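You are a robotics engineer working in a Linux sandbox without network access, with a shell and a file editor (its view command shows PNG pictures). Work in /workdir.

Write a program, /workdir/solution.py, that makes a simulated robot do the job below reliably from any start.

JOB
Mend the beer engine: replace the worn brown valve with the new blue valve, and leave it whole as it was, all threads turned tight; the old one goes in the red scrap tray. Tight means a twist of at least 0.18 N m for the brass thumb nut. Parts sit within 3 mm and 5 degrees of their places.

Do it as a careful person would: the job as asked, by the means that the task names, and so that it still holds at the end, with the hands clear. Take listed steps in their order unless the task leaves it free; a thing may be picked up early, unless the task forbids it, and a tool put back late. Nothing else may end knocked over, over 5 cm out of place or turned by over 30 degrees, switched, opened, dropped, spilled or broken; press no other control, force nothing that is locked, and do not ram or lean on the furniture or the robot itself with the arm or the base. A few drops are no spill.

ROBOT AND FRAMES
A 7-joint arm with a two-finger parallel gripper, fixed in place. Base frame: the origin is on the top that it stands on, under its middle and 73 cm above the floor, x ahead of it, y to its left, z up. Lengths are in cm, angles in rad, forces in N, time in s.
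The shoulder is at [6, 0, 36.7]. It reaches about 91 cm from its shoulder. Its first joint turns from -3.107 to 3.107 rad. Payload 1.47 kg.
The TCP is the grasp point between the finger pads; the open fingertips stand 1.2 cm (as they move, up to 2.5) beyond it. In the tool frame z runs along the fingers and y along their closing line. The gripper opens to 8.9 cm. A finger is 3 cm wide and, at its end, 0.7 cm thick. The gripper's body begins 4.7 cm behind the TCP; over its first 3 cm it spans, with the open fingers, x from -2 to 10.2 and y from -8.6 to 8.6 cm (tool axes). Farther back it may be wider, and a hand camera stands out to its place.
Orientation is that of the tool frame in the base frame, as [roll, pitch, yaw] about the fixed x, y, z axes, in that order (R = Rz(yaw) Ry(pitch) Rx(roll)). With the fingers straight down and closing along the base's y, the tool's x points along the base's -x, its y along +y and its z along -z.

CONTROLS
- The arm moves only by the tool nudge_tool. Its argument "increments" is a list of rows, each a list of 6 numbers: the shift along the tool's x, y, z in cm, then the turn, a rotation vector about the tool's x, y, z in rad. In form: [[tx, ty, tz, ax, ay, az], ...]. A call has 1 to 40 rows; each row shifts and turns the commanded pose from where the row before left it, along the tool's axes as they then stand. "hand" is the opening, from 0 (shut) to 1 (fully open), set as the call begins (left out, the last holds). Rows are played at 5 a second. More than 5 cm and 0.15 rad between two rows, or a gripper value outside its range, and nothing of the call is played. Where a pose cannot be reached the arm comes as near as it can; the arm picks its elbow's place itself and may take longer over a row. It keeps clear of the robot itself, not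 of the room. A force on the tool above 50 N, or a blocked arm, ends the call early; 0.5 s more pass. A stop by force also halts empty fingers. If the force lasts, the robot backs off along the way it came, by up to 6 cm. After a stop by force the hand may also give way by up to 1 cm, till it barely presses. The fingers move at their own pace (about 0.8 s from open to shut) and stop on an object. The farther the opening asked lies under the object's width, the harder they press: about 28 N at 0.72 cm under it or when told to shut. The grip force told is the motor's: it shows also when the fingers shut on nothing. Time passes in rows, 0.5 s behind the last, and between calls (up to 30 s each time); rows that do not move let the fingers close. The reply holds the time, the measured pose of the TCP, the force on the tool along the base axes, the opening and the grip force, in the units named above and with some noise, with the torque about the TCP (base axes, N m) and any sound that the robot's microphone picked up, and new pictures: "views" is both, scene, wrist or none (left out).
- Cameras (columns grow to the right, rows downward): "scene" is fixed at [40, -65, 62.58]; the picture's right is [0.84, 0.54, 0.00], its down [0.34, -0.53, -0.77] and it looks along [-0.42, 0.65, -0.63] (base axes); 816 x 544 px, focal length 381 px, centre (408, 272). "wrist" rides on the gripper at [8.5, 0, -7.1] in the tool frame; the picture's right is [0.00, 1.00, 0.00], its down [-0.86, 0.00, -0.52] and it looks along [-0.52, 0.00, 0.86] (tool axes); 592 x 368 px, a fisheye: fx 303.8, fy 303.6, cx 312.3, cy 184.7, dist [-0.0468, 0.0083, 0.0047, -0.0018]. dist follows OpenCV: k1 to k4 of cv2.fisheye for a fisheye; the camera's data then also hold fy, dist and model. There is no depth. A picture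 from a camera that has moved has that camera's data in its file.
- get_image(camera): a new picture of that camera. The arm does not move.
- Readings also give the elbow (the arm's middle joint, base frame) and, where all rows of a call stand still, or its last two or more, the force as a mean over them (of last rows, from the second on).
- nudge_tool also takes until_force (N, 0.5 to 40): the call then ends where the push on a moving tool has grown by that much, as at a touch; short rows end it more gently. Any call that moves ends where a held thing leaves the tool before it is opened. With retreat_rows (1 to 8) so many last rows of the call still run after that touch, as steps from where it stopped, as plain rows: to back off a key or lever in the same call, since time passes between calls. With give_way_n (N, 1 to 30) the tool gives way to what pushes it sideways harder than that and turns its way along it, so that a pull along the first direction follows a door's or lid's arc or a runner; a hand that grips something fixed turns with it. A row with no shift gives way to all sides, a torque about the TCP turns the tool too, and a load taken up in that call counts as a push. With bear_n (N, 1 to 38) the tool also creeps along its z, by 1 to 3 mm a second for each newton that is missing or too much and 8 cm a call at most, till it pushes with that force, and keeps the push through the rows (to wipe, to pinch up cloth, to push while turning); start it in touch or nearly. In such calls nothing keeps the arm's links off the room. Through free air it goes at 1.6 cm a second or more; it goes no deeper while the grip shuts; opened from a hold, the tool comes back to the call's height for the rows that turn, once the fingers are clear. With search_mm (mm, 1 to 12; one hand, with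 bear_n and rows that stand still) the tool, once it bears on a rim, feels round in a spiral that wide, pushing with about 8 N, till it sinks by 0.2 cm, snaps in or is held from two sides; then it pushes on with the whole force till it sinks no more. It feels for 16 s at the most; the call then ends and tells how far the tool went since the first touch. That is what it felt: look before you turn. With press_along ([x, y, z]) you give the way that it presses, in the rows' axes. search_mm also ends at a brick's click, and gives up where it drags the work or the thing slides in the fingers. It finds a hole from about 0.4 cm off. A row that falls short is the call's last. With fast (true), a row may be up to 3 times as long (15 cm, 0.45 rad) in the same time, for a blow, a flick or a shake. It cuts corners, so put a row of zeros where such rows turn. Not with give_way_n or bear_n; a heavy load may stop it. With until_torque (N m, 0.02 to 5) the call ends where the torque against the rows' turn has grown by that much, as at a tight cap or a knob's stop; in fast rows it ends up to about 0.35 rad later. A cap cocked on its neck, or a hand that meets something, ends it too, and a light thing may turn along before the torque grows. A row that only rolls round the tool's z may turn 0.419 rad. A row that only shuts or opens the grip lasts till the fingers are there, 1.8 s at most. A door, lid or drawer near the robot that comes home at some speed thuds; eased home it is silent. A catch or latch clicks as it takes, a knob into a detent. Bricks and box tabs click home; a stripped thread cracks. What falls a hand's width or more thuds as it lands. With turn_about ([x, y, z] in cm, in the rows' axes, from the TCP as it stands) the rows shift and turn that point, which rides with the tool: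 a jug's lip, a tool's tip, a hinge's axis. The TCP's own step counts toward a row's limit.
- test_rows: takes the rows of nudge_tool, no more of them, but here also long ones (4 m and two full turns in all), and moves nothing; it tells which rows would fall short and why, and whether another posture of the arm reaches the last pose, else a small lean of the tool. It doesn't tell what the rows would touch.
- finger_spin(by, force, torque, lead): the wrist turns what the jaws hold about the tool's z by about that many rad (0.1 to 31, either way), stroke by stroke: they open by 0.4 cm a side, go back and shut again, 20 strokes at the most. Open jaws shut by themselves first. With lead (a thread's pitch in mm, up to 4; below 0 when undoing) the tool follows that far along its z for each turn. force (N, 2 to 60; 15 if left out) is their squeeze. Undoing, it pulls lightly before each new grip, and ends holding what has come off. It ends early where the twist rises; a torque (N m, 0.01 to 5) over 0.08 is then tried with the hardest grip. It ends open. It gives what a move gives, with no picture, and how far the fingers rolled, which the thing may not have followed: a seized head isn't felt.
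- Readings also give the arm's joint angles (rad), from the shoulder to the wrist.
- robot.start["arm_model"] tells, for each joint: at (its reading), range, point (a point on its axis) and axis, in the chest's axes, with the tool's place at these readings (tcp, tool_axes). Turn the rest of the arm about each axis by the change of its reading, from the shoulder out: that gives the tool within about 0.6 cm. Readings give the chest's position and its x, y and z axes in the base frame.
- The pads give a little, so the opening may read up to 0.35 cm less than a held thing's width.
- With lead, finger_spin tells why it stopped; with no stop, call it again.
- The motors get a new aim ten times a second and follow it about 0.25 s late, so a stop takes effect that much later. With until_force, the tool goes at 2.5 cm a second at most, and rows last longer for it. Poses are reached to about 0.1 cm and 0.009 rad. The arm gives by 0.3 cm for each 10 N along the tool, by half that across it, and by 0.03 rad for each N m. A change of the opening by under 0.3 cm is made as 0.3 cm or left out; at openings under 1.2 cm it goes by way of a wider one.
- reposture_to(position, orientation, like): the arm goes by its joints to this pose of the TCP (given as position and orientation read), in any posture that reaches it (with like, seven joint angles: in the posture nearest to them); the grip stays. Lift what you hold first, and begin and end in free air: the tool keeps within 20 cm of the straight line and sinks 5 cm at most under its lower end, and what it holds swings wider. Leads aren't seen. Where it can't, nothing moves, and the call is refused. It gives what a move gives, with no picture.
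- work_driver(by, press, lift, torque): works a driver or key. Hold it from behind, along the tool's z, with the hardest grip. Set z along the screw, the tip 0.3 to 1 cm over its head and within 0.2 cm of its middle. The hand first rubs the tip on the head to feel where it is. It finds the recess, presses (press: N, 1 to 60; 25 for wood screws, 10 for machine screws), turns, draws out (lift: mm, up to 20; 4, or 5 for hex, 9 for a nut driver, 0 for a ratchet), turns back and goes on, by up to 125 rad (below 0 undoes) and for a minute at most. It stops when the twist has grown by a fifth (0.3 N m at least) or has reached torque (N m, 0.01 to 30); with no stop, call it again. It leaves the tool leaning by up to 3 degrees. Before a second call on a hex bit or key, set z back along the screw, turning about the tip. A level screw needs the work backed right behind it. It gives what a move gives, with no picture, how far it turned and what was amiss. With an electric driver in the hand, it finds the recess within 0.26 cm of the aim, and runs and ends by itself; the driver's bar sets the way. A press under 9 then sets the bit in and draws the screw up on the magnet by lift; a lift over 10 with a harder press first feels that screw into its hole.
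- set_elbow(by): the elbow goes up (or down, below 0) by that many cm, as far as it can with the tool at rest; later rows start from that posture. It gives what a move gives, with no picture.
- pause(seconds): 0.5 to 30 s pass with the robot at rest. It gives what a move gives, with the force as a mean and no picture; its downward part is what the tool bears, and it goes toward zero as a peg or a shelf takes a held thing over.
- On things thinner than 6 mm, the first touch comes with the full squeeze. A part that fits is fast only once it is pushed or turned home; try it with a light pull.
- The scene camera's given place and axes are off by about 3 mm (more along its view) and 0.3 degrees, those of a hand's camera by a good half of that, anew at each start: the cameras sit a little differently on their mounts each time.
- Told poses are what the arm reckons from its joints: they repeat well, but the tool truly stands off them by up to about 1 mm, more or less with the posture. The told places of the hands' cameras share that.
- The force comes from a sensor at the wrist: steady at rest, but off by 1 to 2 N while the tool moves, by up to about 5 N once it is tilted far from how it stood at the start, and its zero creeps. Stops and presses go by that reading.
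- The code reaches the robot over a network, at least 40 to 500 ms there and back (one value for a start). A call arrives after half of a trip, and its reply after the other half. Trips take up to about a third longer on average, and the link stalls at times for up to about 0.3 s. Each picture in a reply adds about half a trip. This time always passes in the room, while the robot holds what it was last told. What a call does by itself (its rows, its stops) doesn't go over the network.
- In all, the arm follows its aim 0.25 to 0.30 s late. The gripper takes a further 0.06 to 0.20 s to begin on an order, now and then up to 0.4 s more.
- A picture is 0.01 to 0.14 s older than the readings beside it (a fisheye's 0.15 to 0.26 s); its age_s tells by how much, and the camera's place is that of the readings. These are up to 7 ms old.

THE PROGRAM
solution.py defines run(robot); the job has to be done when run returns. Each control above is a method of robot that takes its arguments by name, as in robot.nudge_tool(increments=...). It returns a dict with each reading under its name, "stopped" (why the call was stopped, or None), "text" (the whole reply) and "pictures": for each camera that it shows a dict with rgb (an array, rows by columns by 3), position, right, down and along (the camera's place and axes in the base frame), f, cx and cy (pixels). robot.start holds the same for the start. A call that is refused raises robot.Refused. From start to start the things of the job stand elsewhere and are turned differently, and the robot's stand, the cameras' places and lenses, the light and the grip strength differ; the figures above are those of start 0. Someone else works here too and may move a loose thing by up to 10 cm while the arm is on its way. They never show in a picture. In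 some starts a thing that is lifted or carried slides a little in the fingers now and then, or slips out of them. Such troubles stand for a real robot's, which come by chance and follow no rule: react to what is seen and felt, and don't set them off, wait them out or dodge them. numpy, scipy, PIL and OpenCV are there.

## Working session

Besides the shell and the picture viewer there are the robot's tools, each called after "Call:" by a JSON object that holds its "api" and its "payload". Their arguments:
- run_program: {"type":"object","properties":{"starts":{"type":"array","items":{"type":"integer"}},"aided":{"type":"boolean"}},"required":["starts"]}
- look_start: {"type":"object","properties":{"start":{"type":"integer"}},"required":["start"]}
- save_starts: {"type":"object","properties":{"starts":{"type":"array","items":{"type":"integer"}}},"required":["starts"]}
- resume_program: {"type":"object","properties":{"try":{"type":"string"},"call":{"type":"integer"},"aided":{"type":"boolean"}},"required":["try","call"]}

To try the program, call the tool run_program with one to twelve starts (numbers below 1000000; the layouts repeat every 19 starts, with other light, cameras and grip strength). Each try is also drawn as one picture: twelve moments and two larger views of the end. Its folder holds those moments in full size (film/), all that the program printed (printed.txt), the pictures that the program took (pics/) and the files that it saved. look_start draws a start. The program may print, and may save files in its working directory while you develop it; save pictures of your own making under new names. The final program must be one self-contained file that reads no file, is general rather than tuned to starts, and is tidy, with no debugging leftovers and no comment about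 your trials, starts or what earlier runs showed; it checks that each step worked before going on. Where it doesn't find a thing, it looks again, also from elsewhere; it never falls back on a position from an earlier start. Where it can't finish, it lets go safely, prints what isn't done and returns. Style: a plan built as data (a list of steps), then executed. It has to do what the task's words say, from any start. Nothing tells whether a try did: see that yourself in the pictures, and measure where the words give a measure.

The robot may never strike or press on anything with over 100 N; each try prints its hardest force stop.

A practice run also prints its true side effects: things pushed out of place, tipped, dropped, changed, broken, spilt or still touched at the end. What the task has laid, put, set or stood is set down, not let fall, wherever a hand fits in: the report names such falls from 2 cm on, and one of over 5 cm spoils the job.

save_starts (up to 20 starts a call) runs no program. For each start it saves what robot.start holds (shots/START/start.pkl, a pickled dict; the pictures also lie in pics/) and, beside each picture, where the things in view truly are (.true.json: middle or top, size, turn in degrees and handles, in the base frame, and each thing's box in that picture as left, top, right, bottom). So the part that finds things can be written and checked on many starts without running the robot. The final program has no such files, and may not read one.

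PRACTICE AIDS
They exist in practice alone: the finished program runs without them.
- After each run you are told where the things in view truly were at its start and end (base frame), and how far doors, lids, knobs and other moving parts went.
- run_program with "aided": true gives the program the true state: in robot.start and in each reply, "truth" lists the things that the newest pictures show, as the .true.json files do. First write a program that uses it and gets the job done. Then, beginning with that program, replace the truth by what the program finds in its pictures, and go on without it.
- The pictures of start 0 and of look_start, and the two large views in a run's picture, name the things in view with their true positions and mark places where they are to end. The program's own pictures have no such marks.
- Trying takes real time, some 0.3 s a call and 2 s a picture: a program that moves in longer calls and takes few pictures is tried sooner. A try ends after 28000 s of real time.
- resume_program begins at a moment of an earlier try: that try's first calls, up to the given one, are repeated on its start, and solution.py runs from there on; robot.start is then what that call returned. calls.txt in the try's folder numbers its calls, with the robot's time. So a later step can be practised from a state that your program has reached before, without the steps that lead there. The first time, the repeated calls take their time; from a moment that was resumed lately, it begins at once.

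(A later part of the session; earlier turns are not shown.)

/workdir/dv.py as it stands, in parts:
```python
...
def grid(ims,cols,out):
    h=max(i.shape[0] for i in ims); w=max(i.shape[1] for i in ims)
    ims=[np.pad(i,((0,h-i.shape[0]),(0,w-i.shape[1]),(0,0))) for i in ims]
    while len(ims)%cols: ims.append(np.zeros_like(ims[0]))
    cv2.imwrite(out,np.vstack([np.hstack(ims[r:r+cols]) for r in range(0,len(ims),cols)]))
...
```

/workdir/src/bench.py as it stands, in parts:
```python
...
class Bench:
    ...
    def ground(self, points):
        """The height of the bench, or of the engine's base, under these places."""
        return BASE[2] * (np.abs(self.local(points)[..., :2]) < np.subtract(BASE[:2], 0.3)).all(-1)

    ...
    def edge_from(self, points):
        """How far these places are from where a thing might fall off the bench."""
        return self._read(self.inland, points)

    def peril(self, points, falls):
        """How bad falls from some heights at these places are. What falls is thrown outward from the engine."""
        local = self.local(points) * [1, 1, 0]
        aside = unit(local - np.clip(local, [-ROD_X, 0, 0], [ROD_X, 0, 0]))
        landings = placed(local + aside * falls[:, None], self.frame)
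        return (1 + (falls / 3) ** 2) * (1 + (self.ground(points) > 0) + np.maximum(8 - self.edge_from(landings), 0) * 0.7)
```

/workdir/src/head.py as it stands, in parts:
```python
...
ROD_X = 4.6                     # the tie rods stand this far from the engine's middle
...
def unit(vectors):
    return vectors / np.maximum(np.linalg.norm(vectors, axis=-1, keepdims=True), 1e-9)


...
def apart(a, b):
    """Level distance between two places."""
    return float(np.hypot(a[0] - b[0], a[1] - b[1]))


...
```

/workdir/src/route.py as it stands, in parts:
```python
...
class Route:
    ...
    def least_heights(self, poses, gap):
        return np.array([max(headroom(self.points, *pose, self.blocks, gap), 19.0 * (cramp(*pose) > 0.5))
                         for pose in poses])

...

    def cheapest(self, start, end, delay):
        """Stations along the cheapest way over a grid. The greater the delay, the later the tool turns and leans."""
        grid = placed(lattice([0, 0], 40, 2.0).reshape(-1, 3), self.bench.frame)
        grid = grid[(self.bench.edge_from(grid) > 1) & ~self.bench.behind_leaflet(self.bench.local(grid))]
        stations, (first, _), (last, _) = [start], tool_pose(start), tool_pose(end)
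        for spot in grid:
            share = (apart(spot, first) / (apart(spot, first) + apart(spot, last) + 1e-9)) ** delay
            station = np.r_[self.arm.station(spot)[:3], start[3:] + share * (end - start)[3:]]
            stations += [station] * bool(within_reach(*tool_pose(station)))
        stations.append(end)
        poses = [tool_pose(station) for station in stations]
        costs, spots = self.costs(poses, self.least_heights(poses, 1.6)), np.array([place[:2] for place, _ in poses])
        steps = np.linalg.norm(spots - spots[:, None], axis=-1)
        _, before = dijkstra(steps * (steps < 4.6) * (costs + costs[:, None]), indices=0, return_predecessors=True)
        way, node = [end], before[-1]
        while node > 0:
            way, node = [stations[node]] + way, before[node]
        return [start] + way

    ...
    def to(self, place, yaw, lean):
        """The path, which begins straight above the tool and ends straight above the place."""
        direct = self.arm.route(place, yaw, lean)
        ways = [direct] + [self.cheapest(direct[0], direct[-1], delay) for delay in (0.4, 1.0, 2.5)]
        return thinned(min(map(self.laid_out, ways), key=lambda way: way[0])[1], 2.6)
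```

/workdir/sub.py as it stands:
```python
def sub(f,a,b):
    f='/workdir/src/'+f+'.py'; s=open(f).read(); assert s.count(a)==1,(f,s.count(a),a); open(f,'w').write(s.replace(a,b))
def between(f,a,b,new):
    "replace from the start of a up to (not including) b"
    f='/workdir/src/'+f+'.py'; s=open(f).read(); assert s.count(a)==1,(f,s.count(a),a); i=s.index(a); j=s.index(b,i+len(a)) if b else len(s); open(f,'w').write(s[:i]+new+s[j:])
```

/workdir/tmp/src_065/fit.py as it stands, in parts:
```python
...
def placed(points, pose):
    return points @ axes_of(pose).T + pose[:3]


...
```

```bash
cd /workdir && sed -n 420,800p src/job.py
```

```text
            if len(shunned) > 40:
                break
        return None

    @staticmethod
    def hand_at(kind, pose, yaw, lean=0.0):
        return grip_place(kind, pose, yaw, lean), tool_axes(yaw, lean), hand_blocks(kind.opening)

    def choose_parking(self, thing, lean, off=None):
        """A pose on the bench for the held part. Those still in the engine get places too, the bulkiest first."""
        parts = [self.things[name] for name in STACK]
        later = [part for part in parts if part.pose is not None and self.at_home(part) and not self.rebuilding]
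        valve, tray = self.things["new valve"], self.things["tray"]
        fixed = np.concatenate([self.bench.fixtures, placed(shape(TRAY), tray.pose)])
        hands = [self.hand_at(kind, pose_at(self.frame, kind.home), self.engine_yaw(kind))
                 for kind in (BARREL, OLD_VALVE)]
        if valve.pose is not None and self.on_bench(valve):
            for pose in (valve.pose, pose_at(tray.pose, TRAY_FLOOR)):
                grip = self.best_grip(NEW_VALVE, pose, fixed, self.frame[3] + YAWS, LEANS, room=0.4)[1:]
                hands.append(self.hand_at(NEW_VALVE, pose, *grip))
        if off is not None:
            hands.append((at_height(off, 0), tool_axes(0.0), [(-8.0, 8.0, 8.0, 0.0)]))
        everyone = sorted(later + [thing], key=lambda part: -part.kind.bulk)
        lane = [self.hand_at(BARREL, pose_at(placed(np.array([0, y, 0]), self.frame), 5.5), self.frame[3])
                for y in (-7, 7) if later]
        for queue, room, ways in ((everyone, 0.8, lane), (everyone, 0.8, []), (everyone, 0.4, []), ([thing], 0.4, [])):
            planned = {}
            for part in queue:
                earlier = STACK[:STACK.index(part.name)] if part in later else ()
                shapes = {name: placed(shape(self.things[name].kind), pose) for name, pose in planned.items()}
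                there = [self.obstacles(part, *(self.things[name] for name in earlier))]
                there += [points for name, points in shapes.items() if name in earlier]
                after = [self.hand_at(self.things[name].kind, pose, pose[3]) for name, pose in planned.items()
                         if name not in earlier]
                pose = self.free_pose(part.kind, np.concatenate(there), np.concatenate(there + list(shapes.values())),
                                      hands + ways + after, lean * (part is thing), room)
                if pose is None:
                    break
                if part is thing:
                    note('park', thing.name, self.bench.local(pose[:3]), wrap(pose[3] - self.frame[3]), len(planned), room)  #D
                    return pose
                planned[part.name] = pose
        raise Trouble(f"there is no room on the bench for the {thing.name}")

    def handy_places(self, kind, taken, reaches=(28, 56)):
        """(cost, place) on bare bench, cheapest first: near the engine, in easy reach, with room, far from the edge."""
        places = placed(lattice([0, 0], 42, 0.7).reshape(-1, 3), self.frame)
        reach = np.linalg.norm(places - SHOULDER, axis=1)
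        spare = np.minimum(self.bench.room_at(places), KDTree(taken[:, :2]).query(places[:, :2])[0] - 0.4) - kind.radius
        costs = (0.2 * np.linalg.norm(places - self.frame[:3], axis=1) + 0.7 * np.maximum(reaches[0] - reach, 0)
                 + np.maximum(reach - reaches[1], 0) + 1.5 * np.maximum(3.0 - spare, 0)
                 + 0.06 * kind.size * np.maximum(16 - self.bench.edge_from(places), 0))
        usable = np.flatnonzero((spare > 0.8) & (reach > 24) & (reach < 66))
        return [(costs[k], places[k]) for k in usable[np.argsort(costs[usable])]]

    def gap_round(self, kind, pose, taken):
        """The room that a part would have all round; none if it would not be on bare bench."""
        own = placed(shape(kind), pose)
        x, y, _ = ((own - pose[:3]) @ tool_axes(pose[3])).T
        gap = clearance(taken, at_height(pose, 0), tool_axes(pose[3]), [(x.min(), x.max(), np.abs(y).max(), 9.0)])
        return gap * (self.bench.room_at(own).min() > 0.8)

    def can_put(self, pose, lean, points, room):
        """Whether the hand gets to where it puts the held part down."""
        axes = tool_axes(self.hold.yaw_for(pose), lean)
        place = self.tool_for(pose, pose[2], axes)
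        gap = clearance(points, place, axes, hand_blocks(self.hold.kind.opening)) if within_reach(place, axes) else 0.0
        return gap > room and self.arm.can_lean(place, axes)

    def free_pose(self, kind, there, taken, hands, lean, room):
        """The handiest pose on bare bench with the part off `taken` and out of `hands`, and its grip off `there`."""
        least, best = np.inf, None
        for place_cost, place in self.handy_places(kind, taken, (28 + 8 * abs(lean), 56)):
            if place_cost + 1.0 >= least:
                break
            for turned in sorted(YAWS[::3], key=abs):
                pose = pose_at(place, 0, self.frame[3] + turned)
                gap = self.gap_round(kind, pose, taken) if place_cost + 2 * abs(turned) < least else 0
                cost = place_cost + self.best_grip(kind, pose, there, [pose[3]], room=room)[0] if gap else np.inf
                if cost >= least:
                    continue
                gap = min(gap, *(clearance(placed(shape(kind), pose), *hand) for hand in hands))
                cost += 2 * max(2.5 - gap, 0)
                if gap > room + 0.4 and cost < least and (not lean or self.can_put(pose, lean, there, 1.2 * room)):
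                    least, best = cost, pose
        return best

    def choose_laying(self, lean):
        """A pose on the bench for the held part with the tool at a lean, from which a usual grip gets on with it."""
        kind, points = self.hold.thing.kind, self.obstacles()
        places = self.handy_places(kind, points, (34, 54))[::4]
        for room, (_, place), yaw in product((1.0, 0.5), places, self.frame[3] + np.array(sorted(YAWS[::3], key=abs))):
            pose = resting(kind, place, tool_axes(yaw, lean) @ self.hold.axes)
            limit = 200 * max(np.hypot(*pose[4:]), 1.0)
            if (self.gap_round(kind, pose, points) > 1.5 * room and self.can_put(pose, lean, points, room)
                    and self.usual_grip(kind, pose, points, room, limit)[0] < limit):
                note('lay', self.bench.local(pose[:3]), pose[3:], room)  #D
                return pose
        raise Trouble(f"there is no room on the bench to turn the {self.hold.thing.name} over")

    def choose_tray_spot(self):
        """Where in the tray the hand can set a valve down, and with what lean."""
        tray, points, best = self.things["tray"].pose, self.obstacles(), (np.inf, None, 0.0)
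        yaws, leans = tray[3] + np.arange(8) * np.pi / 4, [lean for lean in LEANS if abs(lean) < SLIGHT_LEAN]
        for offset in sorted(lattice([0, 0], 3, 1.0).reshape(-1, 3), key=np.linalg.norm):
            pose, off_middle = pose_at(placed(offset, tray), TRAY_FLOOR), np.linalg.norm(offset)
            limit = best[0] - off_middle
            cost, yaw, lean = self.best_grip(OLD_VALVE, pose, points, yaws, leans, 0.4, limit)
            if cost < limit:
                best = (cost + off_middle, pose_at(pose, TRAY_FLOOR, yaw), lean)
        if best[1] is None:
            raise Trouble("the hand cannot get into the tray")
        return best[1:]

    # ---- taking hold and letting go

    def close_in(self, thing, yaw, lean):
        """Brings the open fingers round a thing. False if it is not there any more."""
        arm, kind = self.arm, thing.kind
        axes = tool_axes(yaw, lean)
        top = placed(shape(kind), thing.pose)[:, 2].max()
        if self.at_home(thing) and kind in (PLATE, NUT):
            top = max(top, PISTON.home + PISTON.height - 1.0)
        self.travel(at_height(grip_place(kind, thing.pose, yaw, lean), top + 4.0), yaw, lean, kind.opening)
        for z, half in ((top + 4.0, 1.5), (None, 0.5)):
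            place = grip_place(kind, thing.pose, yaw, lean)
            place = place if z is None else at_height(place, z)
            over = arm.line(at_height(place, arm.aim[2]), axes)
            if not (over and self.sink(place[2]) and arm.settle(place, axes, 0.05)):
                return False
            if thing.pose[4:].any():
                continue
            pose = confirm(arm.look(), kind, thing.pose, half, SEEN if z and self.on_bench(thing) else GONE)
            if pose is None:
                return False
            note('at', thing.name, truth(thing.name, pose))  #D
            if z or apart(pose, thing.pose) > 0.25:
                thing.pose = pose
                if kind.slab:
                    yaw = pose[3] + np.pi * round((yaw - pose[3]) / np.pi)
                    axes = tool_axes(yaw, lean)
        return arm.settle(grip_place(kind, thing.pose, yaw, lean), axes)

    def reach_for(self, thing):
        for attempt in range(6):
            grip = self.choose_grip(thing)
            if grip is None or (attempt == 3 and not self.at_home(thing)):
                self.pull_clear(thing)
            elif self.close_in(thing, *grip):
                return
            else:
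                self.rise(19.0)
                if attempt or not self.at_home(thing):
                    self.search(thing)
        raise Trouble(f"the fingers cannot get round the {thing.name}")

    def pull_clear(self, thing):
        """Takes a part that is hemmed in from whatever slant is open, and lays it down where there is room."""
        arm, grip = self.arm, self.choose_any_grip(thing)
        if grip is None:
            return self.make_room(thing)
        run_up, place, axes, kind = grip
        self.travel(run_up, bearing(axes[:, 0]), opening=kind.opening)
        near = place - 4 * axes[:, 2]
        there = (arm.line(run_up, axes) and arm.line(near, axes, 1.0, until_force=6) and arm.settle(near, axes, 0.05)
                 and (arm.line(place, axes, 0.3, until_force=6) or np.linalg.norm(arm.place - place) < 0.4))
        if not (there and self.grip(kind)):
            note('missed', there, arm.width, arm.place - place, truth(thing.name, middle(kind, thing.pose)))  #D
            thing.failed += ((place, axes),)
            arm.jaws(kind.opening)
            arm.line(run_up, axes, 1.5)
            return self.search(thing)
        foot = (thing.pose[:3] - arm.place) @ arm.axes
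        self.hold = Hold(thing, kind, foot, arm.axes.T @ axes_of(thing.pose), arm.lean)
        thing.pose, thing.last = None, thing.pose
        blocks, level = hand_blocks(arm.width) + [self.hold.block], tool_axes(arm.yaw, arm.lean)
        out = next((point for point in np.linspace(place, run_up, 12)[1:]
                    if headroom(self.obstacles(), point, level, blocks, 0.5) < point[2]), run_up)
        self.expect(arm.line(out, axes, 0.5, until_force=10), f"the {thing.name} is caught")
        self.rise(out[2])
        self.park()

    def make_room(self, thing):
        """Moves the nearest parked part away from one that the fingers cannot get at."""
        centre = middle(thing.kind, thing.pose)
        parked = [part for part in map(self.things.get, STACK) if part.pose is not None and self.on_bench(part)]
        for part in sorted(parked, key=lambda each: apart(each.pose, centre) - each.kind.bulk):
            if part is not thing and apart(part.pose, centre) - part.kind.bulk < 8 and self.choose_grip(part):
                note('room', thing.name, 'by moving', part.name)  #D
                self.pick_up(part)
                return self.park(off=centre)
        raise Trouble(f"there is no room to grip the {thing.name}")

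    def gripping(self, kind):
        return abs(self.arm.width - kind.width) < 0.3 and self.arm.reading["grasp_force"] > 5

    def grip(self, kind):
        """Shuts the fingers on a thing that is between them."""
        self.arm.jaws(kind.squeeze)
        return self.gripping(kind)

    def register(self, thing):
        """Notes how a thing that has just been gripped lies in the hand."""
        arm = self.arm
        foot = (thing.pose[:3] - arm.place) @ arm.axes * [1, 0, 1]
        tip = tip_toward(thing.pose, arm.yaw)
        upright = round(arm.lean - tip, 2)
        self.hold = Hold(thing, thing.kind, foot, tool_axes(0.0, upright).T, upright, tip)
        thing.pose, thing.last = None, thing.pose
        if abs(tip) < 0.25:
            self.hold.seen = self.foot_seen(0.3)[0]
        note('hold', thing.name, foot, self.hold.lean, 'seen', self.hold.seen, 'w', arm.width, truth_in_hand(thing.name))  #D

    def pick_up(self, thing):
        for attempt in range(3):
            self.reach_for(thing)
            if self.grip(thing.kind):
                self.register(thing)
                return self.draw_out()
            self.arm.jaws(thing.kind.opening)
            if attempt or not self.at_home(thing):
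                self.search(thing)
        raise Trouble(f"the {thing.name} cannot be gripped")

    def draw_out(self):
        """Lifts a held part that is in its seat straight out of it, stopping if it catches."""
        thing, kind = self.hold.thing, self.hold.thing.kind
        for _ in range(3):
            pose = self.held_pose()
            if self.at_home(thing, pose) and pose[2] < kind.free - 0.2:
                drawn = self.arm.to_height(kind.free + self.hold.foot[2], 0.5, until_force=40 if kind in VALVES else 10)
                self.expect(drawn, f"the {thing.name} is caught")
                self.arm.follow([], 1)
                self.track_hold()

    def held_pose(self):
        arm, hold = self.arm, self.hold
        return pose_of(arm.place + arm.axes @ hold.foot, arm.axes @ hold.axes)

    def foot_seen(self, play):
        """Where the picture shows the held thing's foot, in the tool's axes, and its likeness."""
        arm, kind = self.arm, self.hold.thing.kind
        view, pose = arm.look(), self.held_pose()
        shifts = np.arange(-play, 0.3, 0.04)[:, None] * axes_of(pose)[:, 2]
        pose[:3] += shifts[likeness(view, kind, pose, shifts).argmax()]
        pose = refine([view], kind, pose, [0.1, 0.1, 0.2, 0, 0, 0])
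        return (pose[:3] - arm.place) @ arm.axes, float(likeness(view, kind, pose)[0])

    def check_hold(self):
        """A slide in the fingers eases the grip only for a moment; if it stays slack, the thing has gone."""
        if self.hold and not self.gripping(self.hold.kind):
            self.arm.follow([], 3)
            thing = self.hold.thing
            if not self.gripping(self.hold.kind):
                thing.last, self.hold = self.held_pose(), None
                self.jolted |= apart(thing.last, self.frame) < 12
                raise Trouble(f"the {thing.name} slipped out of the fingers")

    def track_hold(self):
        """Looks whether the held thing has slid in the fingers, and allows for it."""
        self.check_hold()
        hold = self.hold
        if hold.seen is None:
            return
        seen, score = self.foot_seen(max(hold.depth, 3.0))
        slid = seen - hold.seen
        note('track', hold.thing.name, 'slid', slid, score, truth_in_hand(hold.thing.name))  #D
        if score > GONE and np.linalg.norm(slid) > 0.1:
            hold.foot, hold.seen = hold.foot + slid * [abs(slid[0]) > 0.08, 0, 1], seen

    def tool_for(self, place, z, axes):
        """Where the TCP is when the held thing's foot is at a place and height."""
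        return at_height(place, z) - axes @ self.hold.foot

    def let_go(self, pose):
        thing = self.hold.thing
        self.arm.jaws(self.hold.kind.opening)
        self.hold, thing.pose = None, pose
        self.rise(max(placed(shape(thing.kind), pose)[:, 2].max() + 4.0, self.arm.aim[2] + 1.0))

    def set_down(self, pose, lean):
        """Puts the held thing on the level surface at a pose. If it meets that too soon twice, it sits askew."""
        arm, hold, yaw = self.arm, self.hold, self.hold.yaw_for(pose)
        thing, axes = hold.thing, tool_axes(yaw, lean)
        over = self.tool_for(pose, pose[2] + 2.0, axes)
        free = self.carry(over, yaw, lean) and self.sink(over[2])
        arm.follow([], 1)
        self.track_hold()
        level = self.tool_for(pose, pose[2], axes)[2]
        free = free and self.sink(level + 0.5) and arm.to_height(level - 1.2, 0.12, until_force=2.5)
        self.check_hold()
        if self.held_pose()[2] > pose[2] + 0.7:
            self.track_hold()
        foot = self.held_pose()
        note('down', thing.name, foot, free, arm.force, truth(thing.name, middle(thing.kind, foot)))  #D
        if free or foot[2] > pose[2] + (3.0 if hold.balked else 0.7) or apart(foot, pose) > 2.0:
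            hold.balked = True
            self.bench.mark(pose)
            raise Trouble(f"the {thing.name} does not come to rest where it should")
        self.let_go(np.r_[foot[:2], pose[2], foot[3], pose[4:]])
        if hold.balked or hold.tip is None or abs(hold.tip) > 0.15:
            self.search(thing)

    def park(self, off=None):
        """Stands the held part on the bench, well off any place given; or lays it there, if it won't turn that far."""
        hold = self.hold
        lean, tip = (hold.lean, None) if hold.tip is None else way_down(hold.kind, hold.lean, hold.tip)
        self.set_down(self.choose_parking(hold.thing, lean, off) if tip == 0 else self.choose_laying(lean), lean)

    # ---- taking apart

    def unscrew(self, name):
        arm, nut = self.arm, self.things[name]
        if not self.at_home(nut):
            return
        self.reach_for(nut)
        if nut.pose[2] == NUT.home:
            self.homes[name] = nut.pose[:2].copy()
        for stroke in range(14):
            arm.jaws(EASED)
            arm.roll(arm.swing_to(-STROKE), rest=2)
            if not self.grip(NUT):
                raise Trouble(f"the {name} cannot be gripped")
            if stroke == 0:
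                arm.roll(0.6, step=0.1)
            lift = PITCH * STROKE / np.pi
            arm.roll(arm.swing_to(STROKE), lift)
            nut.pose[2] += lift
            note('stroke', stroke, arm.twist, arm.place, arm.width, truth(name, nut.pose))  #D
            if nut.pose[2] > NUT_RESTS - 0.05 and not self.thread_holds(nut):
                self.draw_out()
                return self.park()
        raise Trouble(f"the {name} does not come off")

    def thread_holds(self, nut):
        """Pulls lightly at the gripped nut. If it comes along, it is in the hand from then on."""
        arm, aim, z = self.arm, self.arm.aim[2], self.arm.place[2]
        holds = not arm.to_height(aim + 0.5, 0.06, rest=2, until_force=5)
        note('tug', holds, arm.place[2] - z, arm.force)  #D
        if holds:
            arm.to_height(aim)
        else:
            nut.pose[2] = min(nut.pose[2], NUT_RESTS + 0.06) + arm.place[2] - z
            self.register(nut)
        return holds

    def remove(self, name):
        if self.at_home(self.things[name]):
            self.pick_up(self.things[name])
            self.park()

    def scrap(self, name):
        valve, tray = self.things[name], self.things["tray"]
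        self.seek(tray, tray.pose, 14)
        if self.scrapped(valve):
            return
        self.fetch(valve)
        self.set_down(*self.choose_tray_spot())
        self.seek(tray, tray.pose, 14)
        if not self.scrapped(valve):
            valve.pose, valve.last = None, valve.pose
            raise Trouble(f"the {name} is not in the tray")

    # ---- putting together

    def fetch(self, thing):
        """Picks a part up with the tool upright, moving it to where that can be done first."""
        self.rebuilding = True
        for _ in range(3):
            self.pick_up(thing)
            if abs(self.hold.lean) < 0.05:
                return
            self.park()
        raise Trouble(f"the {thing.name} cannot be taken upright")

    def bring_over(self, place, z, yaw):
        axes = tool_axes(yaw)
        self.expect(self.carry(self.tool_for(place, z + 1.5, axes), yaw), "the arm cannot get over the engine")
        self.arm.settle(self.arm.aim, axes, 0.06)
        self.track_hold()
```

```bash
cd /workdir && sed -n 800,1101p src/job.py
```

```text
    def enter(self, place, rim, through, yaw, force):
        """Lowers the held part from over `rim` until its foot is under `through`, trying all round where it catches."""
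        arm, axes = self.arm, tool_axes(yaw)
        for probe in PROBES:
            above = self.tool_for(at_height(place, 0) + probe, rim + 0.25, axes)
            if arm.aim[2] > above[2] + 0.5:
                arm.line(at_height(above, arm.aim[2]))
                self.sink(above[2])
            arm.to_height(above[2])
            arm.settle(above, axes)
            miss = self.held_pose()[:2] - place[:2]  #D
            arm.to_height(self.tool_for(place, through - 0.25, axes)[2], 0.1, until_force=force)
            touched = arm.reading["stopped"]
            self.check_hold()
            note('enter', self.hold.thing.name, probe[:2], miss, self.held_pose(), arm.force, arm.reading['stopped'] is not None, truth(self.hold.thing.name, self.held_pose()))  #D
            if self.held_pose()[2] >= through:
                self.track_hold()
            foot = self.held_pose()[2]
            if foot < through:
                return
            if not touched:
                note('swap', arm.reading['joint angles'])  #D
                self.expect(arm.swap_elbow(), "the hand meets something on its way")
            elif foot < rim - 0.7:
                rim = foot + 0.1
        raise Trouble(f"the {self.hold.thing.name} does not go in")

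    def seat(self, force):
        """Lowers the entered part until it stands, and checks that it is home."""
        arm, kind = self.arm, self.hold.thing.kind
        for _ in range(3):
            home = arm.place[2] - self.held_pose()[2] + kind.home
            if arm.aim[2] < home + 0.5 or arm.to_height(home + 0.4, 0.5, until_force=force):
                arm.to_height(home - 0.1 - 0.04 * force, 0.1, until_force=force)
            self.check_hold()
            note('seat', self.held_pose(), arm.force, truth(self.hold.thing.name, self.held_pose()))  #D
            if abs(self.held_pose()[2] - kind.home) > 0.15:
                self.track_hold()
            if self.held_pose()[2] < kind.home + 0.2:
                return
            force = min(2 * force, 35)
        raise Trouble(f"the {self.hold.thing.name} does not go home")

    def release_in_engine(self):
        self.arm.to_height(self.arm.place[2] + 0.02)
        self.let_go(pose_at(self.held_pose(), self.hold.thing.kind.home, self.frame[3]))

    def inspect(self, thing):
        """Looks whether a part that was let go sits in the middle of the engine."""
        self.arm.follow([], 2)
        pose, score = locate(self.arm.look(), thing.kind, thing.pose, 0.6)
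        note('seated', thing.name, pose - self.frame, score, truth(thing.name, pose))  #D
        if score > SEEN and apart(pose, self.frame) > 0.3:
            raise Trouble(f"the {thing.name} does not sit right")
        if score > SEEN:
            thing.pose = pose

    def build_on(self, name, fit):
        """The pose of a part that should be in its seat by now; if it has been knocked out, it is fitted again."""
        thing = self.things[name]
        if self.at_home(thing):
            view, seated = self.view_from(at_height(self.frame, 0), self.frame[3]), thing.pose
            if confirm(view, thing.kind, seated, 0.4, GONE) is None:
                self.search(thing)
                thing.pose = seated if self.at_home(thing) else thing.pose
        if not self.at_home(thing):
            self.put_in_order()
            fit(name)
        return thing.pose

    def fit_valve(self, name):
        arm, valve, yaw = self.arm, self.things[name], self.engine_yaw(NEW_VALVE)
        if self.at_home(valve):
            self.search(valve)
        if self.at_home(valve):
            self.travel(at_height(self.frame, 9.0), yaw)
            self.expect(self.sink(9.0), "the fingers cannot get to the valve")
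            valve.pose = pose_at(self.frame, NEW_VALVE.home)
        else:
            self.fetch(valve)
            self.bring_over(self.frame, 2.9, yaw)
            self.enter(self.frame, 2.9, 2.7, yaw, 6)
            arm.to_height(arm.aim[2] - 2.2, 0.1, until_force=22)
            self.check_hold()
            note('pushed', self.held_pose(), arm.force, arm.reading['stopped'] is not None, truth(name, self.held_pose()))  #D
            self.release_in_engine()
        self.press_home(valve)
        self.inspect(valve)
        self.jolted = False

    def press_home(self, valve):
        """Presses on the valve with the shut fingers, then feels how high it stands."""
        arm, top = self.arm, NEW_VALVE.home + NEW_VALVE.height + fingertips(0.0)
        arm.jaws(0.0)
        for force in (34, 40, 40):
            arm.to_height(top - 2.0, 0.1, until_force=force)
            arm.to_height(arm.place[2] + 0.7, rest=1)
            arm.to_height(top - 0.6, 0.05, until_force=3)
            proud = arm.place[2] - top
            note('pressed', force, proud, arm.force, truth(valve.name, valve.pose))  #D
            self.rise(top + 1.5)
            if -0.4 < proud < 0.15:
                return arm.jaws(NEW_VALVE.opening)
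        raise Trouble(f"the {valve.name} does not go home")

    def fit_barrel(self, name):
        if self.jolted and not self.at_home(self.things[name]):
            self.fit_valve("new valve")
        self.fetch(self.things[name])
        self.bring_over(self.frame, 4.4, self.frame[3])
        self.enter(self.frame, 2.9, 2.42, self.frame[3], 6)
        self.seat(4)
        self.release_in_engine()
        self.inspect(self.things[name])

    def fit_piston(self, name):
        barrel = self.build_on("barrel", self.fit_barrel)
        self.fetch(self.things[name])
        self.bring_over(barrel, PLATE.home, self.frame[3])
        self.enter(barrel, PLATE.home, PLATE.home - 2.4, self.frame[3], 3)
        self.seat(5)
        self.release_in_engine()
        self.inspect(self.things[name])

    def fit_plate(self, name):
        piston, top = self.build_on("piston", self.fit_piston), PISTON.home + PISTON.height
        self.fetch(self.things[name])
        self.bring_over(piston, top, self.frame[3])
        self.enter(piston, top, top - 0.8, self.frame[3], 4)
        self.enter(self.frame, ROD_TOP, PLATE.home + 0.6, self.frame[3], 4)
        self.seat(6)
        self.release_in_engine()
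        self.inspect(self.things[name])

    def put_on(self, nut):
        """Slips a nut over its rod and lets go just above the thread, which pulls it true with a jerk."""
        rod = self.home_of(nut)
        self.fetch(nut)
        self.bring_over(rod, ROD_TOP, self.frame[3])
        self.enter(rod, ROD_TOP, NUT_RESTS + 0.5, self.frame[3], 4)
        self.let_go(pose_at(rod, NUT_RESTS))

    def run_on(self, name):
        """Turns a nut down its rod to just short of the plate, which it would tilt on its own."""
        arm, nut = self.arm, self.things[name]
        if not self.at_home(nut) or nut.pose[2] > NUT_RESTS:
            self.put_on(nut)
        self.straddle(nut)
        for stroke in range(24):
            self.regrip(nut)
            angle = arm.swing_to(-STROKE)
            arm.roll(angle, angle * PITCH / (2 * np.pi), 0.3, until_torque=0.12)
            nut.pose[2] += (angle - arm.swing_to(-STROKE)) * PITCH / (2 * np.pi)
            note('on', stroke, angle - arm.swing_to(-STROKE), arm.force, arm.twist, arm.place, truth(name, nut.pose))  #D
            if arm.reading["stopped"] or nut.pose[2] < NUT.home + 0.05:
                break
            if stroke == 2 and not self.thread_holds(nut):
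                raise Trouble(f"the {name} does not take the thread")
        arm.jaws(NUT.opening)
        nut.pose[2] = NUT.home
        self.rise(NUT_TOP + 4.5)

    def straddle(self, nut):
        """Brings the open fingers round a nut that should be on its rod, which is then the axis to turn about."""
        self.reach_for(nut)
        if not self.at_home(nut):
            raise Trouble(f"the {nut.name} is not on its rod")
        nut.pose[:2] = self.home_of(nut)

    def wind_back(self, nut):
        """Opens the fingers round a nut and turns them to where a stroke begins."""
        arm = self.arm
        arm.jaws(EASED)
        arm.roll(arm.swing_to(STROKE))
        arm.settle(grip_place(NUT, nut.pose, 0.0, 0.0), play=0.06)

    def regrip(self, nut):
        self.wind_back(nut)
        if not self.grip(NUT):
            raise Trouble(f"the {nut.name} cannot be gripped")

    def twist_at_rest(self):
        readings = []
        for _ in range(5):
            self.arm.follow([], 1)
            readings.append(self.arm.twist)
        return float(np.mean(readings))

    def tighten(self, name):
        """Turns a nut on in small steps until it has withstood the wanted twist in five of them."""
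        arm, nut, twists = self.arm, self.things[name], [0.0] * 5
        self.straddle(nut)
        for _ in range(3):
            self.wind_back(nut)
            slack = self.twist_at_rest()
            arm.jaws(0.0)
            arm.roll(-1.5 * STROKE, step=0.08, until_torque=0.12)
            while arm.swing_to(-STROKE) < 0 and twists[-5] < TIGHT:
                arm.roll(-0.04, rest=1)
                twists = sorted(twists + [arm.twist - slack])
                note('tight', arm.twist - slack, bearing(arm.axes[:, 0]), arm.width, truth(name, nut.pose))  #D
            if twists[-5] > TIGHT - 0.04:
                break
        arm.jaws(NUT.opening)
        self.rise(NUT_TOP + 4.5)
        note('firm', name, twists[-5], len(twists))  #D
        if twists[-5] < TIGHT - 0.07:
            raise Trouble(f"the {name} does not come tight")

    def withdraw(self):
        self.rise(28.0)

    # ---- mishaps

    def free_hand(self):
        """Puts down what is held, or lets go of what is gripped."""
        self.check_hold()
        if self.hold:
            self.draw_out()
            self.park()
        elif self.arm.reading["grasp_force"] > 5:
            self.arm.jaws(self.arm.width + 1.0)

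    def put_in_order(self):
        """Frees the hand, finds what is lost, and stands on the bench whatever has fallen over or onto the engine."""
        self.free_hand()
        for thing in sorted(self.things.values(), key=lambda each: each.kind is not TRAY):
            if thing.pose is None and thing.kind is TRAY:
                self.seek(thing, thing.last, 25)
            elif thing.pose is None:
                self.search(thing)
            for passes_left in range(5, -1, -1):
                if self.on_bench(thing) or self.at_home(thing) or self.scrapped(thing):
                    break
                if not passes_left:
                    raise Trouble(f"the {thing.name} cannot be stood up")
                self.pick_up(thing)
                self.park()

    def do(self, action, *names):
        """Carries out a step of the plan; after a mishap puts things in order and takes the step up again."""
        for tries_left in range(4, -1, -1):
            try:
                self.put_in_order()
                return getattr(self, action)(*names)
            except Trouble as trouble:
                note('TROUBLE', trouble)  #D
                if not tries_left:
                    raise
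                print(f"Trying again: {trouble}.")

    def lower_load(self):
        """Lets go of what is still held, on whatever lies under it."""
        if self.hold and not self.sink(-1.0) and self.arm.reading["stopped"]:
            self.let_go(self.held_pose())

    def give_up(self):
        for action in (self.free_hand, self.lower_load, self.withdraw):
            with suppress(Trouble, self.robot.Refused):
                action()


PLAN = [
    ("find_engine",),
    ("measure_engine",),
    ("survey_bench",),
    ("unscrew", "near nut"),
    ("unscrew", "far nut"),
    ("remove", "top plate"),
    ("remove", "piston"),
    ("remove", "barrel"),
    ("scrap", "old valve"),
    ("fit_valve", "new valve"),
    ("fit_barrel", "barrel"),
    ("fit_piston", "piston"),
    ("fit_plate", "top plate"),
    ("run_on", "far nut"),
    ("run_on", "near nut"),
    ("tighten", "near nut"),
    ("tighten", "far nut"),
    ("tighten", "near nut"),
    ("withdraw",),
]


def run(robot):
    robot = Logged(robot)  #D
    job = Job(robot)
    first = load_state(job)  #D
    for index, step in enumerate(PLAN):
        if index < first: continue  #D
        save_state(job, index)  #D
        note('==', index, *step)  #D
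        try:
            job.do(*step)
        except (Trouble, robot.Refused) as trouble:
            note('GIVE UP', trouble)  #D
            job.give_up()
            print(f"Stopped: {trouble}. Not done:", "; ".join(" ".join(step) for step in PLAN[index:]))
            return
    print("The beer engine is mended.")
```

```bash
cd /workdir && cat t38.py && cat sub.py && ls runs | tail -30 | tr '\n' ' ' && nproc
```

```text
import sys,glob,pickle,zlib,time,os,numpy as np,cv2,base64
from multiprocessing import Pool
os.chdir('/workdir/tmp')
def mod(src):
    g={}; exec(compile(''.join(open(f'{src}/{p}.py').read() for p in ['head','dev']+open(f'{src}/ORDER').read().split()),'sol','exec'),g); g['note']=lambda *a:None; return g
class Fake:
    Refused=KeyError
    def __init__(s): s.start=dict(position=[30,0,30],orientation=[3.14,0,0],width=3.0,grasp_force=20,**{'joint angles':[0]*7})
def job_at(g,run,index):
    g['RESUME']=base64.b64encode(open(f'{run}/state_{index}.bin','rb').read()); job=g['Job'](Fake()); g['load_state'](job); return job
STEPS=[(9,'new valve',4.4),(10,'barrel',5.9),(11,'piston',11.7),(12,'top plate',15.9),(13,'far nut',14.3),(14,'near nut',14.3)]
def route(g,run,index,name,z,back=False):
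    job=job_at(g,run,index); th=job.things[name]; arm=job.arm; yaw=th.pose[3] if 'valve' not in name else job.engine_yaw(th.kind)
    def put(place,yaw):
        arm.aim,arm.aim_axes=place,g['tool_axes'](yaw); arm.reading=dict(position=place,orientation=g['Rotation'].from_matrix(arm.aim_axes).as_euler('xyz'),width=th.kind.width,grasp_force=20,**{'joint angles':[0]*6+[g['wrap'](g['outward'](place)-yaw)]})
    put(g['grip_place'](th.kind,th.pose,yaw,0.0),yaw); job.foot_seen=lambda p:(None,0); g['truth_in_hand']=lambda n:''; pose=th.pose; job.register(th)
    out=[]; job.rise=lambda z:out.append(g['at_height'](arm.aim,z)); arm.follow=lambda p,*a,**k:out.extend(x for x,_ in p)
    ey=job.engine_yaw(th.kind); t=time.time()
    if back:
        put(job.tool_for(job.home_of(th),13.3,g['tool_axes'](ey)),g['outward'](job.home_of(th))+2.3); job.carry(job.tool_for(pose,2,g['tool_axes'](yaw)),yaw)
    else: job.carry(job.tool_for(job.home_of(th),z,g['tool_axes'](ey)),ey)
    P=np.array(out)-[0,0,job.hold.foot[2]]
    return job,P,time.time()-t
def one(run):
    G=[mod('/workdir/tmp/src_065'),mod('/workdir/src')]; ims=[]; T=0
    for index,name,z,back in [s+(False,) for s in STEPS[1:]]+[STEPS[-1]+(True,)]:
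        im=np.full((170,290,3),255,np.uint8); px=lambda p:(int(120+4.5*p[0]),int(85-4.5*p[1]))
        for k,g in enumerate(G):
            job,P,dt=route(g,run,index,name,z,back); b=job.bench; T=max(T,dt*k)
            if k==0:
                for p in g['lattice']([0,0],40,0.5).reshape(-1,3)[(lambda e:(e>0.2)&(e<0.9))(b.edge_from(g['placed'](g['lattice']([0,0],40,0.5).reshape(-1,3),job.frame)))]: cv2.circle(im,px(p),1,(150,200,255),-1)
                for p in b.local(job.obstacles()): cv2.circle(im,px(p),1,(200,200,200) if p[2]<7 else (130,130,130),-1)
            for p in b.local(P): cv2.circle(im,px(p),1 if k==0 else int(1+p[2]/4),(0,0,255) if k==0 else (255,0,0),1)
        cv2.putText(im,run.split('start')[1]+' '+name+' back'*back,(2,10),0,0.4,(0,0,0)); ims.append(im)
    return np.hstack(ims),T
if __name__=='__main__':
    runs=[r for a in sys.argv[1:] for r in sorted(glob.glob('/workdir/runs/'+a))]
    R=Pool(6).map(one,runs); cv2.imwrite('m.png',np.vstack([r[0] for r in R])); print([round(r[1],1) for r in R])
def sub(f,a,b):
    f='/workdir/src/'+f+'.py'; s=open(f).read(); assert s.count(a)==1,(f,s.count(a),a); open(f,'w').write(s.replace(a,b))
def between(f,a,b,new):
    "replace from the start of a up to (not including) b"
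    f='/workdir/src/'+f+'.py'; s=open(f).read(); assert s.count(a)==1,(f,s.count(a),a); i=s.index(a); j=s.index(b,i+len(a)) if b else len(s); open(f,'w').write(s[:i]+new+s[j:])
064_start472 064_start51 064_start83 065_start500 065_start501 065_start502 065_start503 065_start504 065_start505 065_start506 065_start507 065_start508 065_start509 065_start510 065_start511 066_start505 066_start509 066_start511 067_start0 067_start10 067_start12 067_start13 067_start15 067_start16 067_start17 067_start2 067_start6 067_start7 067_start8 067_start9 2
```

View /workdir/tmp/m.png

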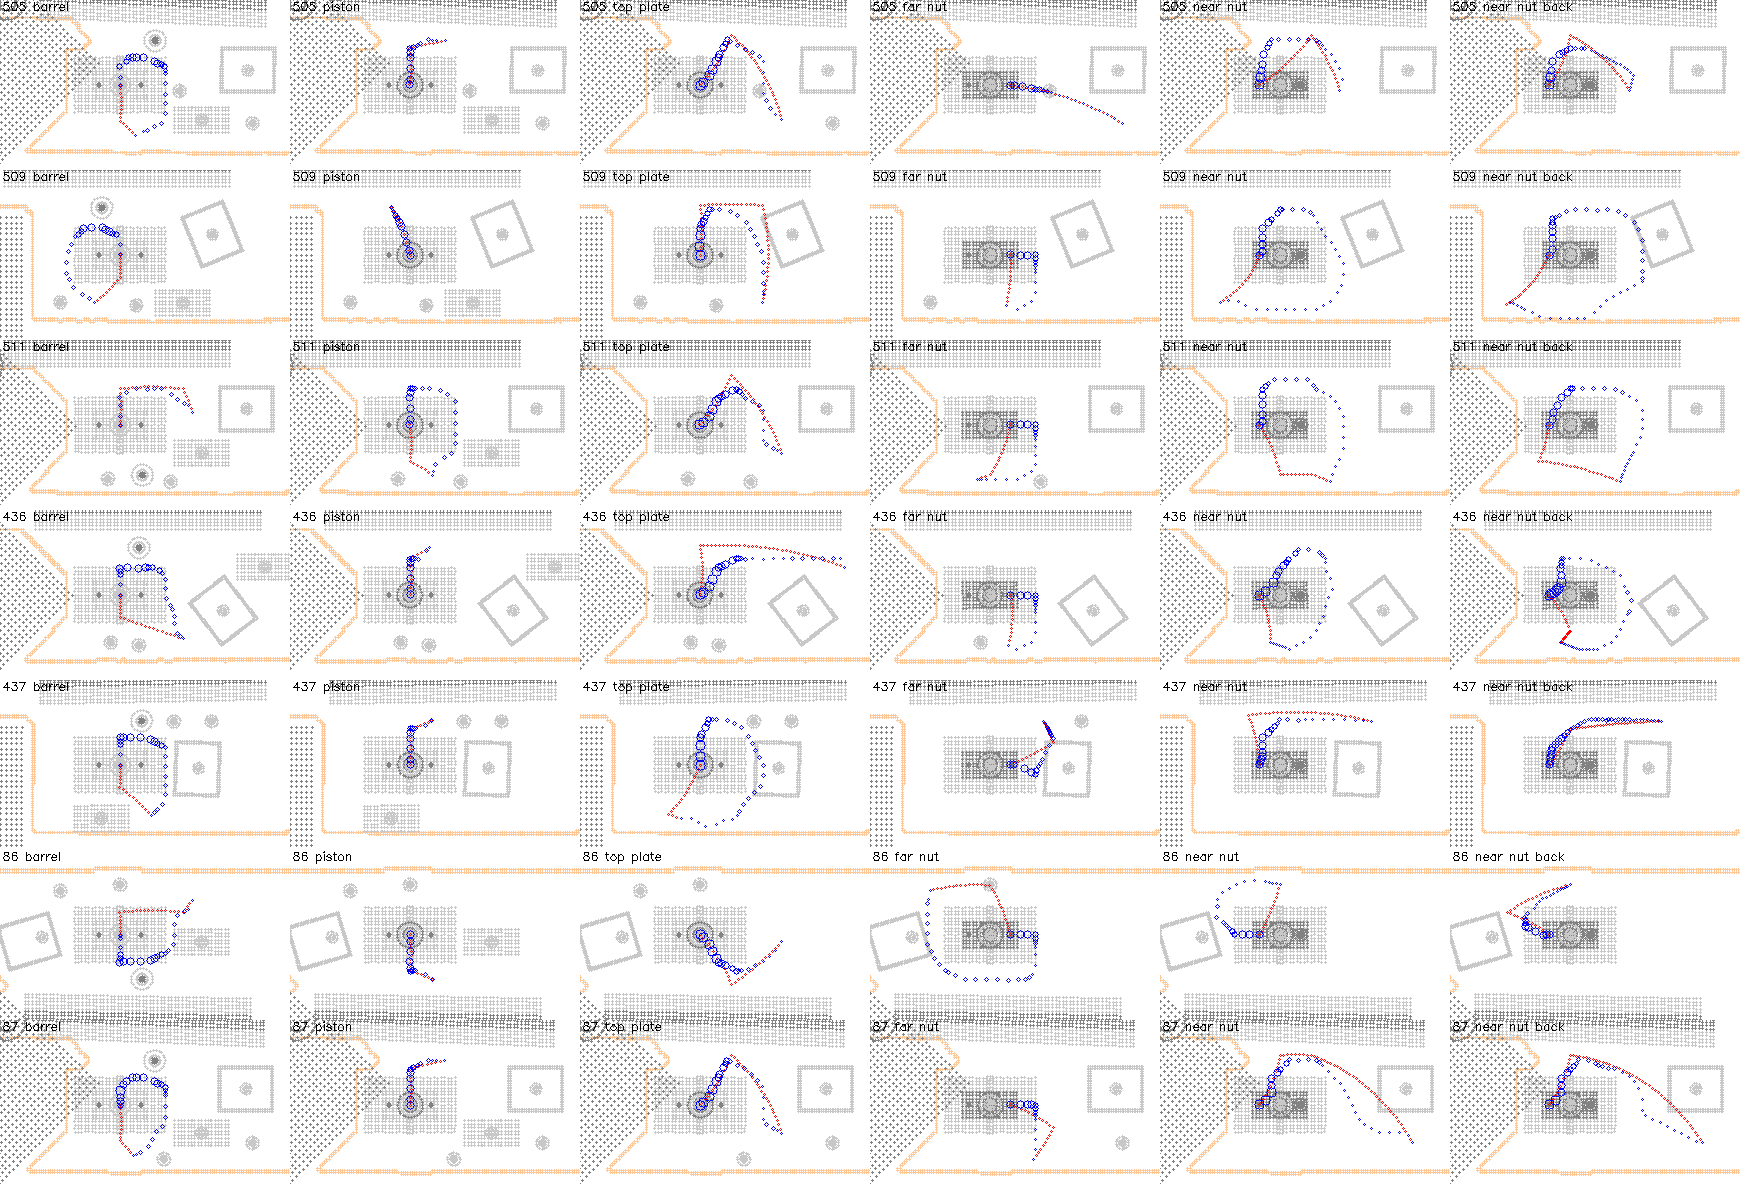

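```bash
cd /workdir && python3 - <<'E'
from sub import *
between('bench','    def peril(self, points, falls):',None,'''    def peril(self, points, falls):
        """How bad falls from some heights at these places are. What falls far is thrown outward from the engine."""
        local = self.local(points) * [1, 1, 0]
        aside = unit(local - np.clip(local, [-ROD_X, 0, 0], [ROD_X, 0, 0]))
        landings = placed(local + aside * np.maximum(1.5 * falls - 6, 0)[:, None], self.frame)
        brink = 0.5 * np.maximum(7 - self.edge_from(landings), 0) + 2 * np.maximum(4 - self.edge_from(points), 0)
        return (2 + (falls / 3) ** 2) * (1 + (self.ground(points) > 0) + brink)
''')
E
time OMP_NUM_THREADS=1 python3 t38.py '066*' 064_start{436,437} 053_start{86,87}
```

```text
[5.0, 5.3, 5.4, 5.1, 5.3, 5.2, 3.5]
real	1m32.342s
user	2m59.271s
sys	0m0.584s
```

View /workdir/tmp/m.png

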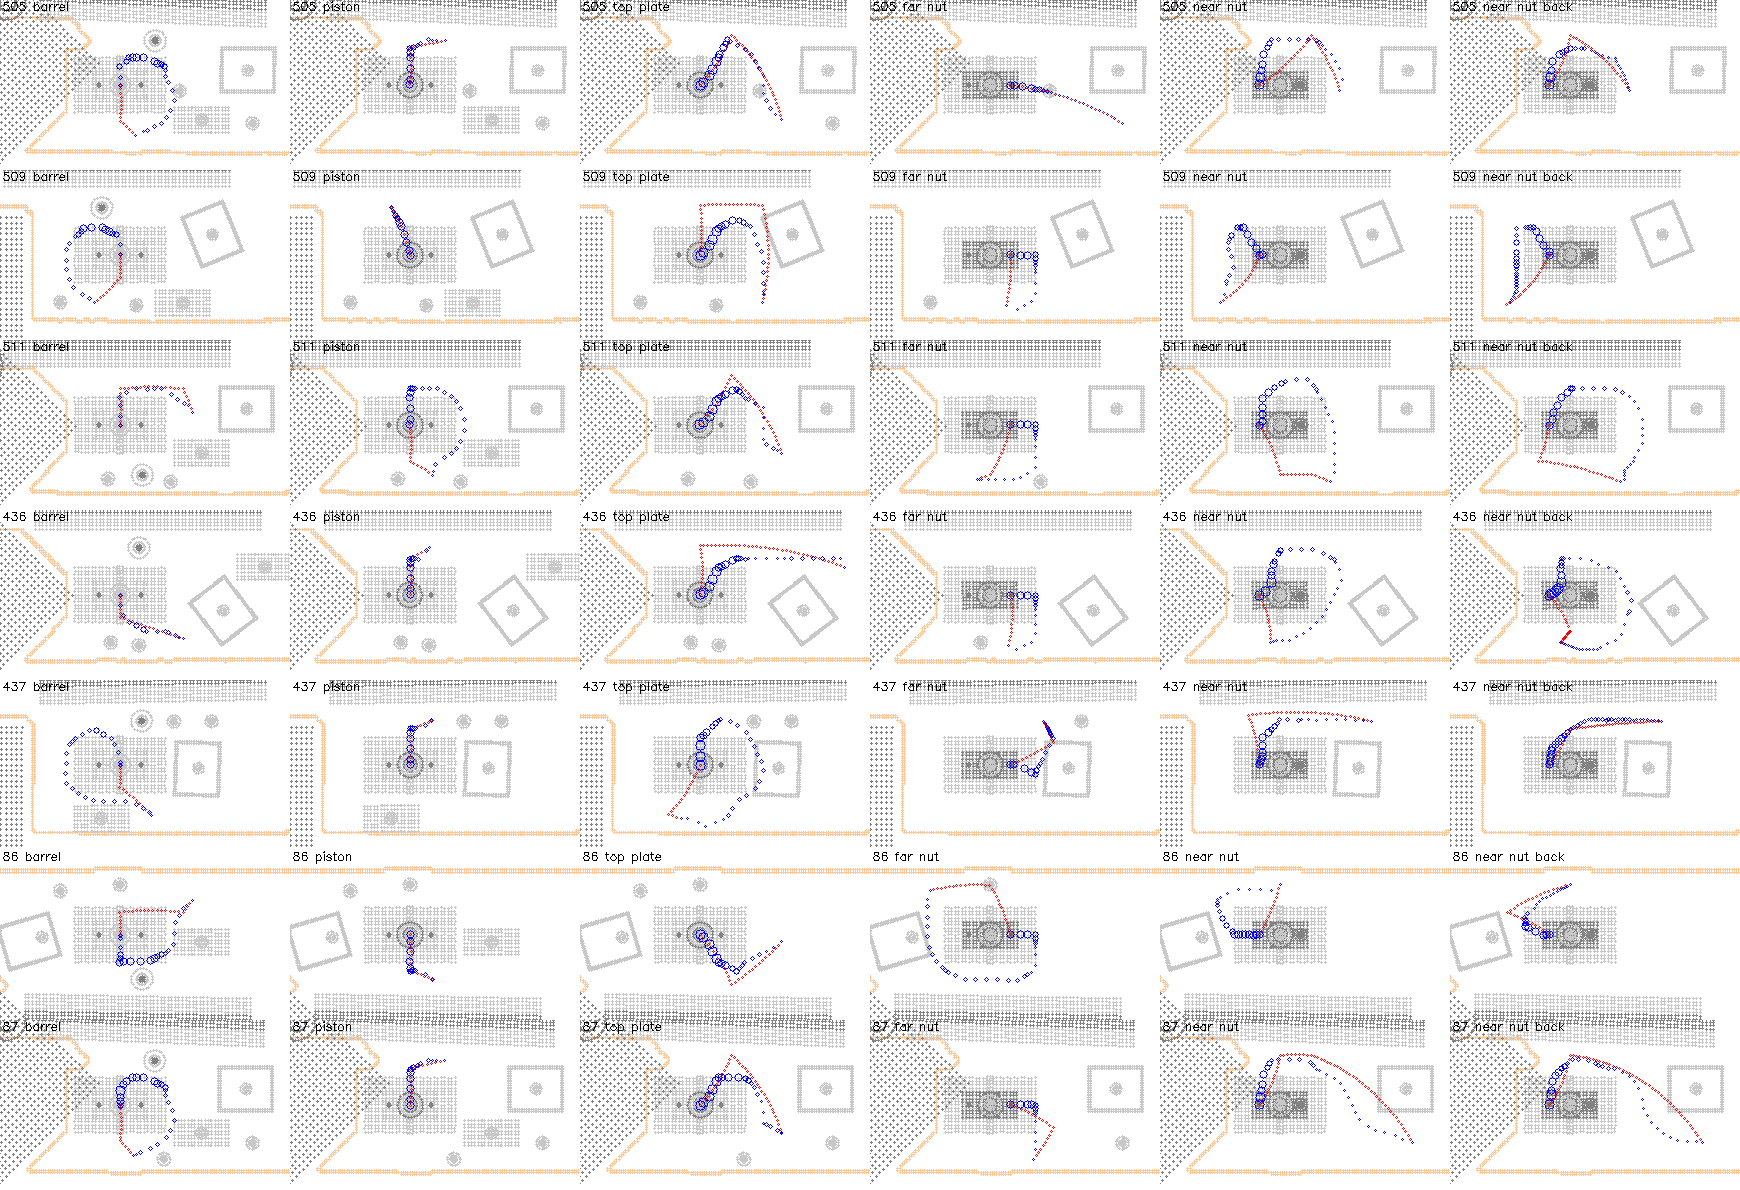

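```bash
cd /workdir && python3 - <<'E'
from sub import *
between('route','    def cheapest(self, start, end, delay):','        grid = placed(','''    def cheapest(self, start, end, calm):
        """Stations along the cheapest way over a grid. Within `calm` of each end the tool neither turns nor leans."""
''')
between('route','            share = (apart(spot, first)','            station = np.r_','''            gone, left = np.maximum(np.subtract([apart(spot, first), apart(spot, last)], calm), 1e-6)
            share = gone / (gone + left)
''')
sub('route','self.least_heights(poses, 1.6)','self.least_heights(poses, 1.3)')
sub('route','self.cheapest(direct[0], direct[-1], delay) for delay in (0.4, 1.0, 2.5)]','self.cheapest(direct[0], direct[-1], calm) for calm in ((0, 9), (0, 0), (9, 0))]')
E
time OMP_NUM_THREADS=1 python3 t38.py '066*' 064_start{436,437} 053_start{86,87}
```

```text
[3.8, 4.3, 4.1, 4.1, 4.3, 4.4, 3.0]
real	1m23.375s
user	2m41.937s
sys	0m0.641s
```

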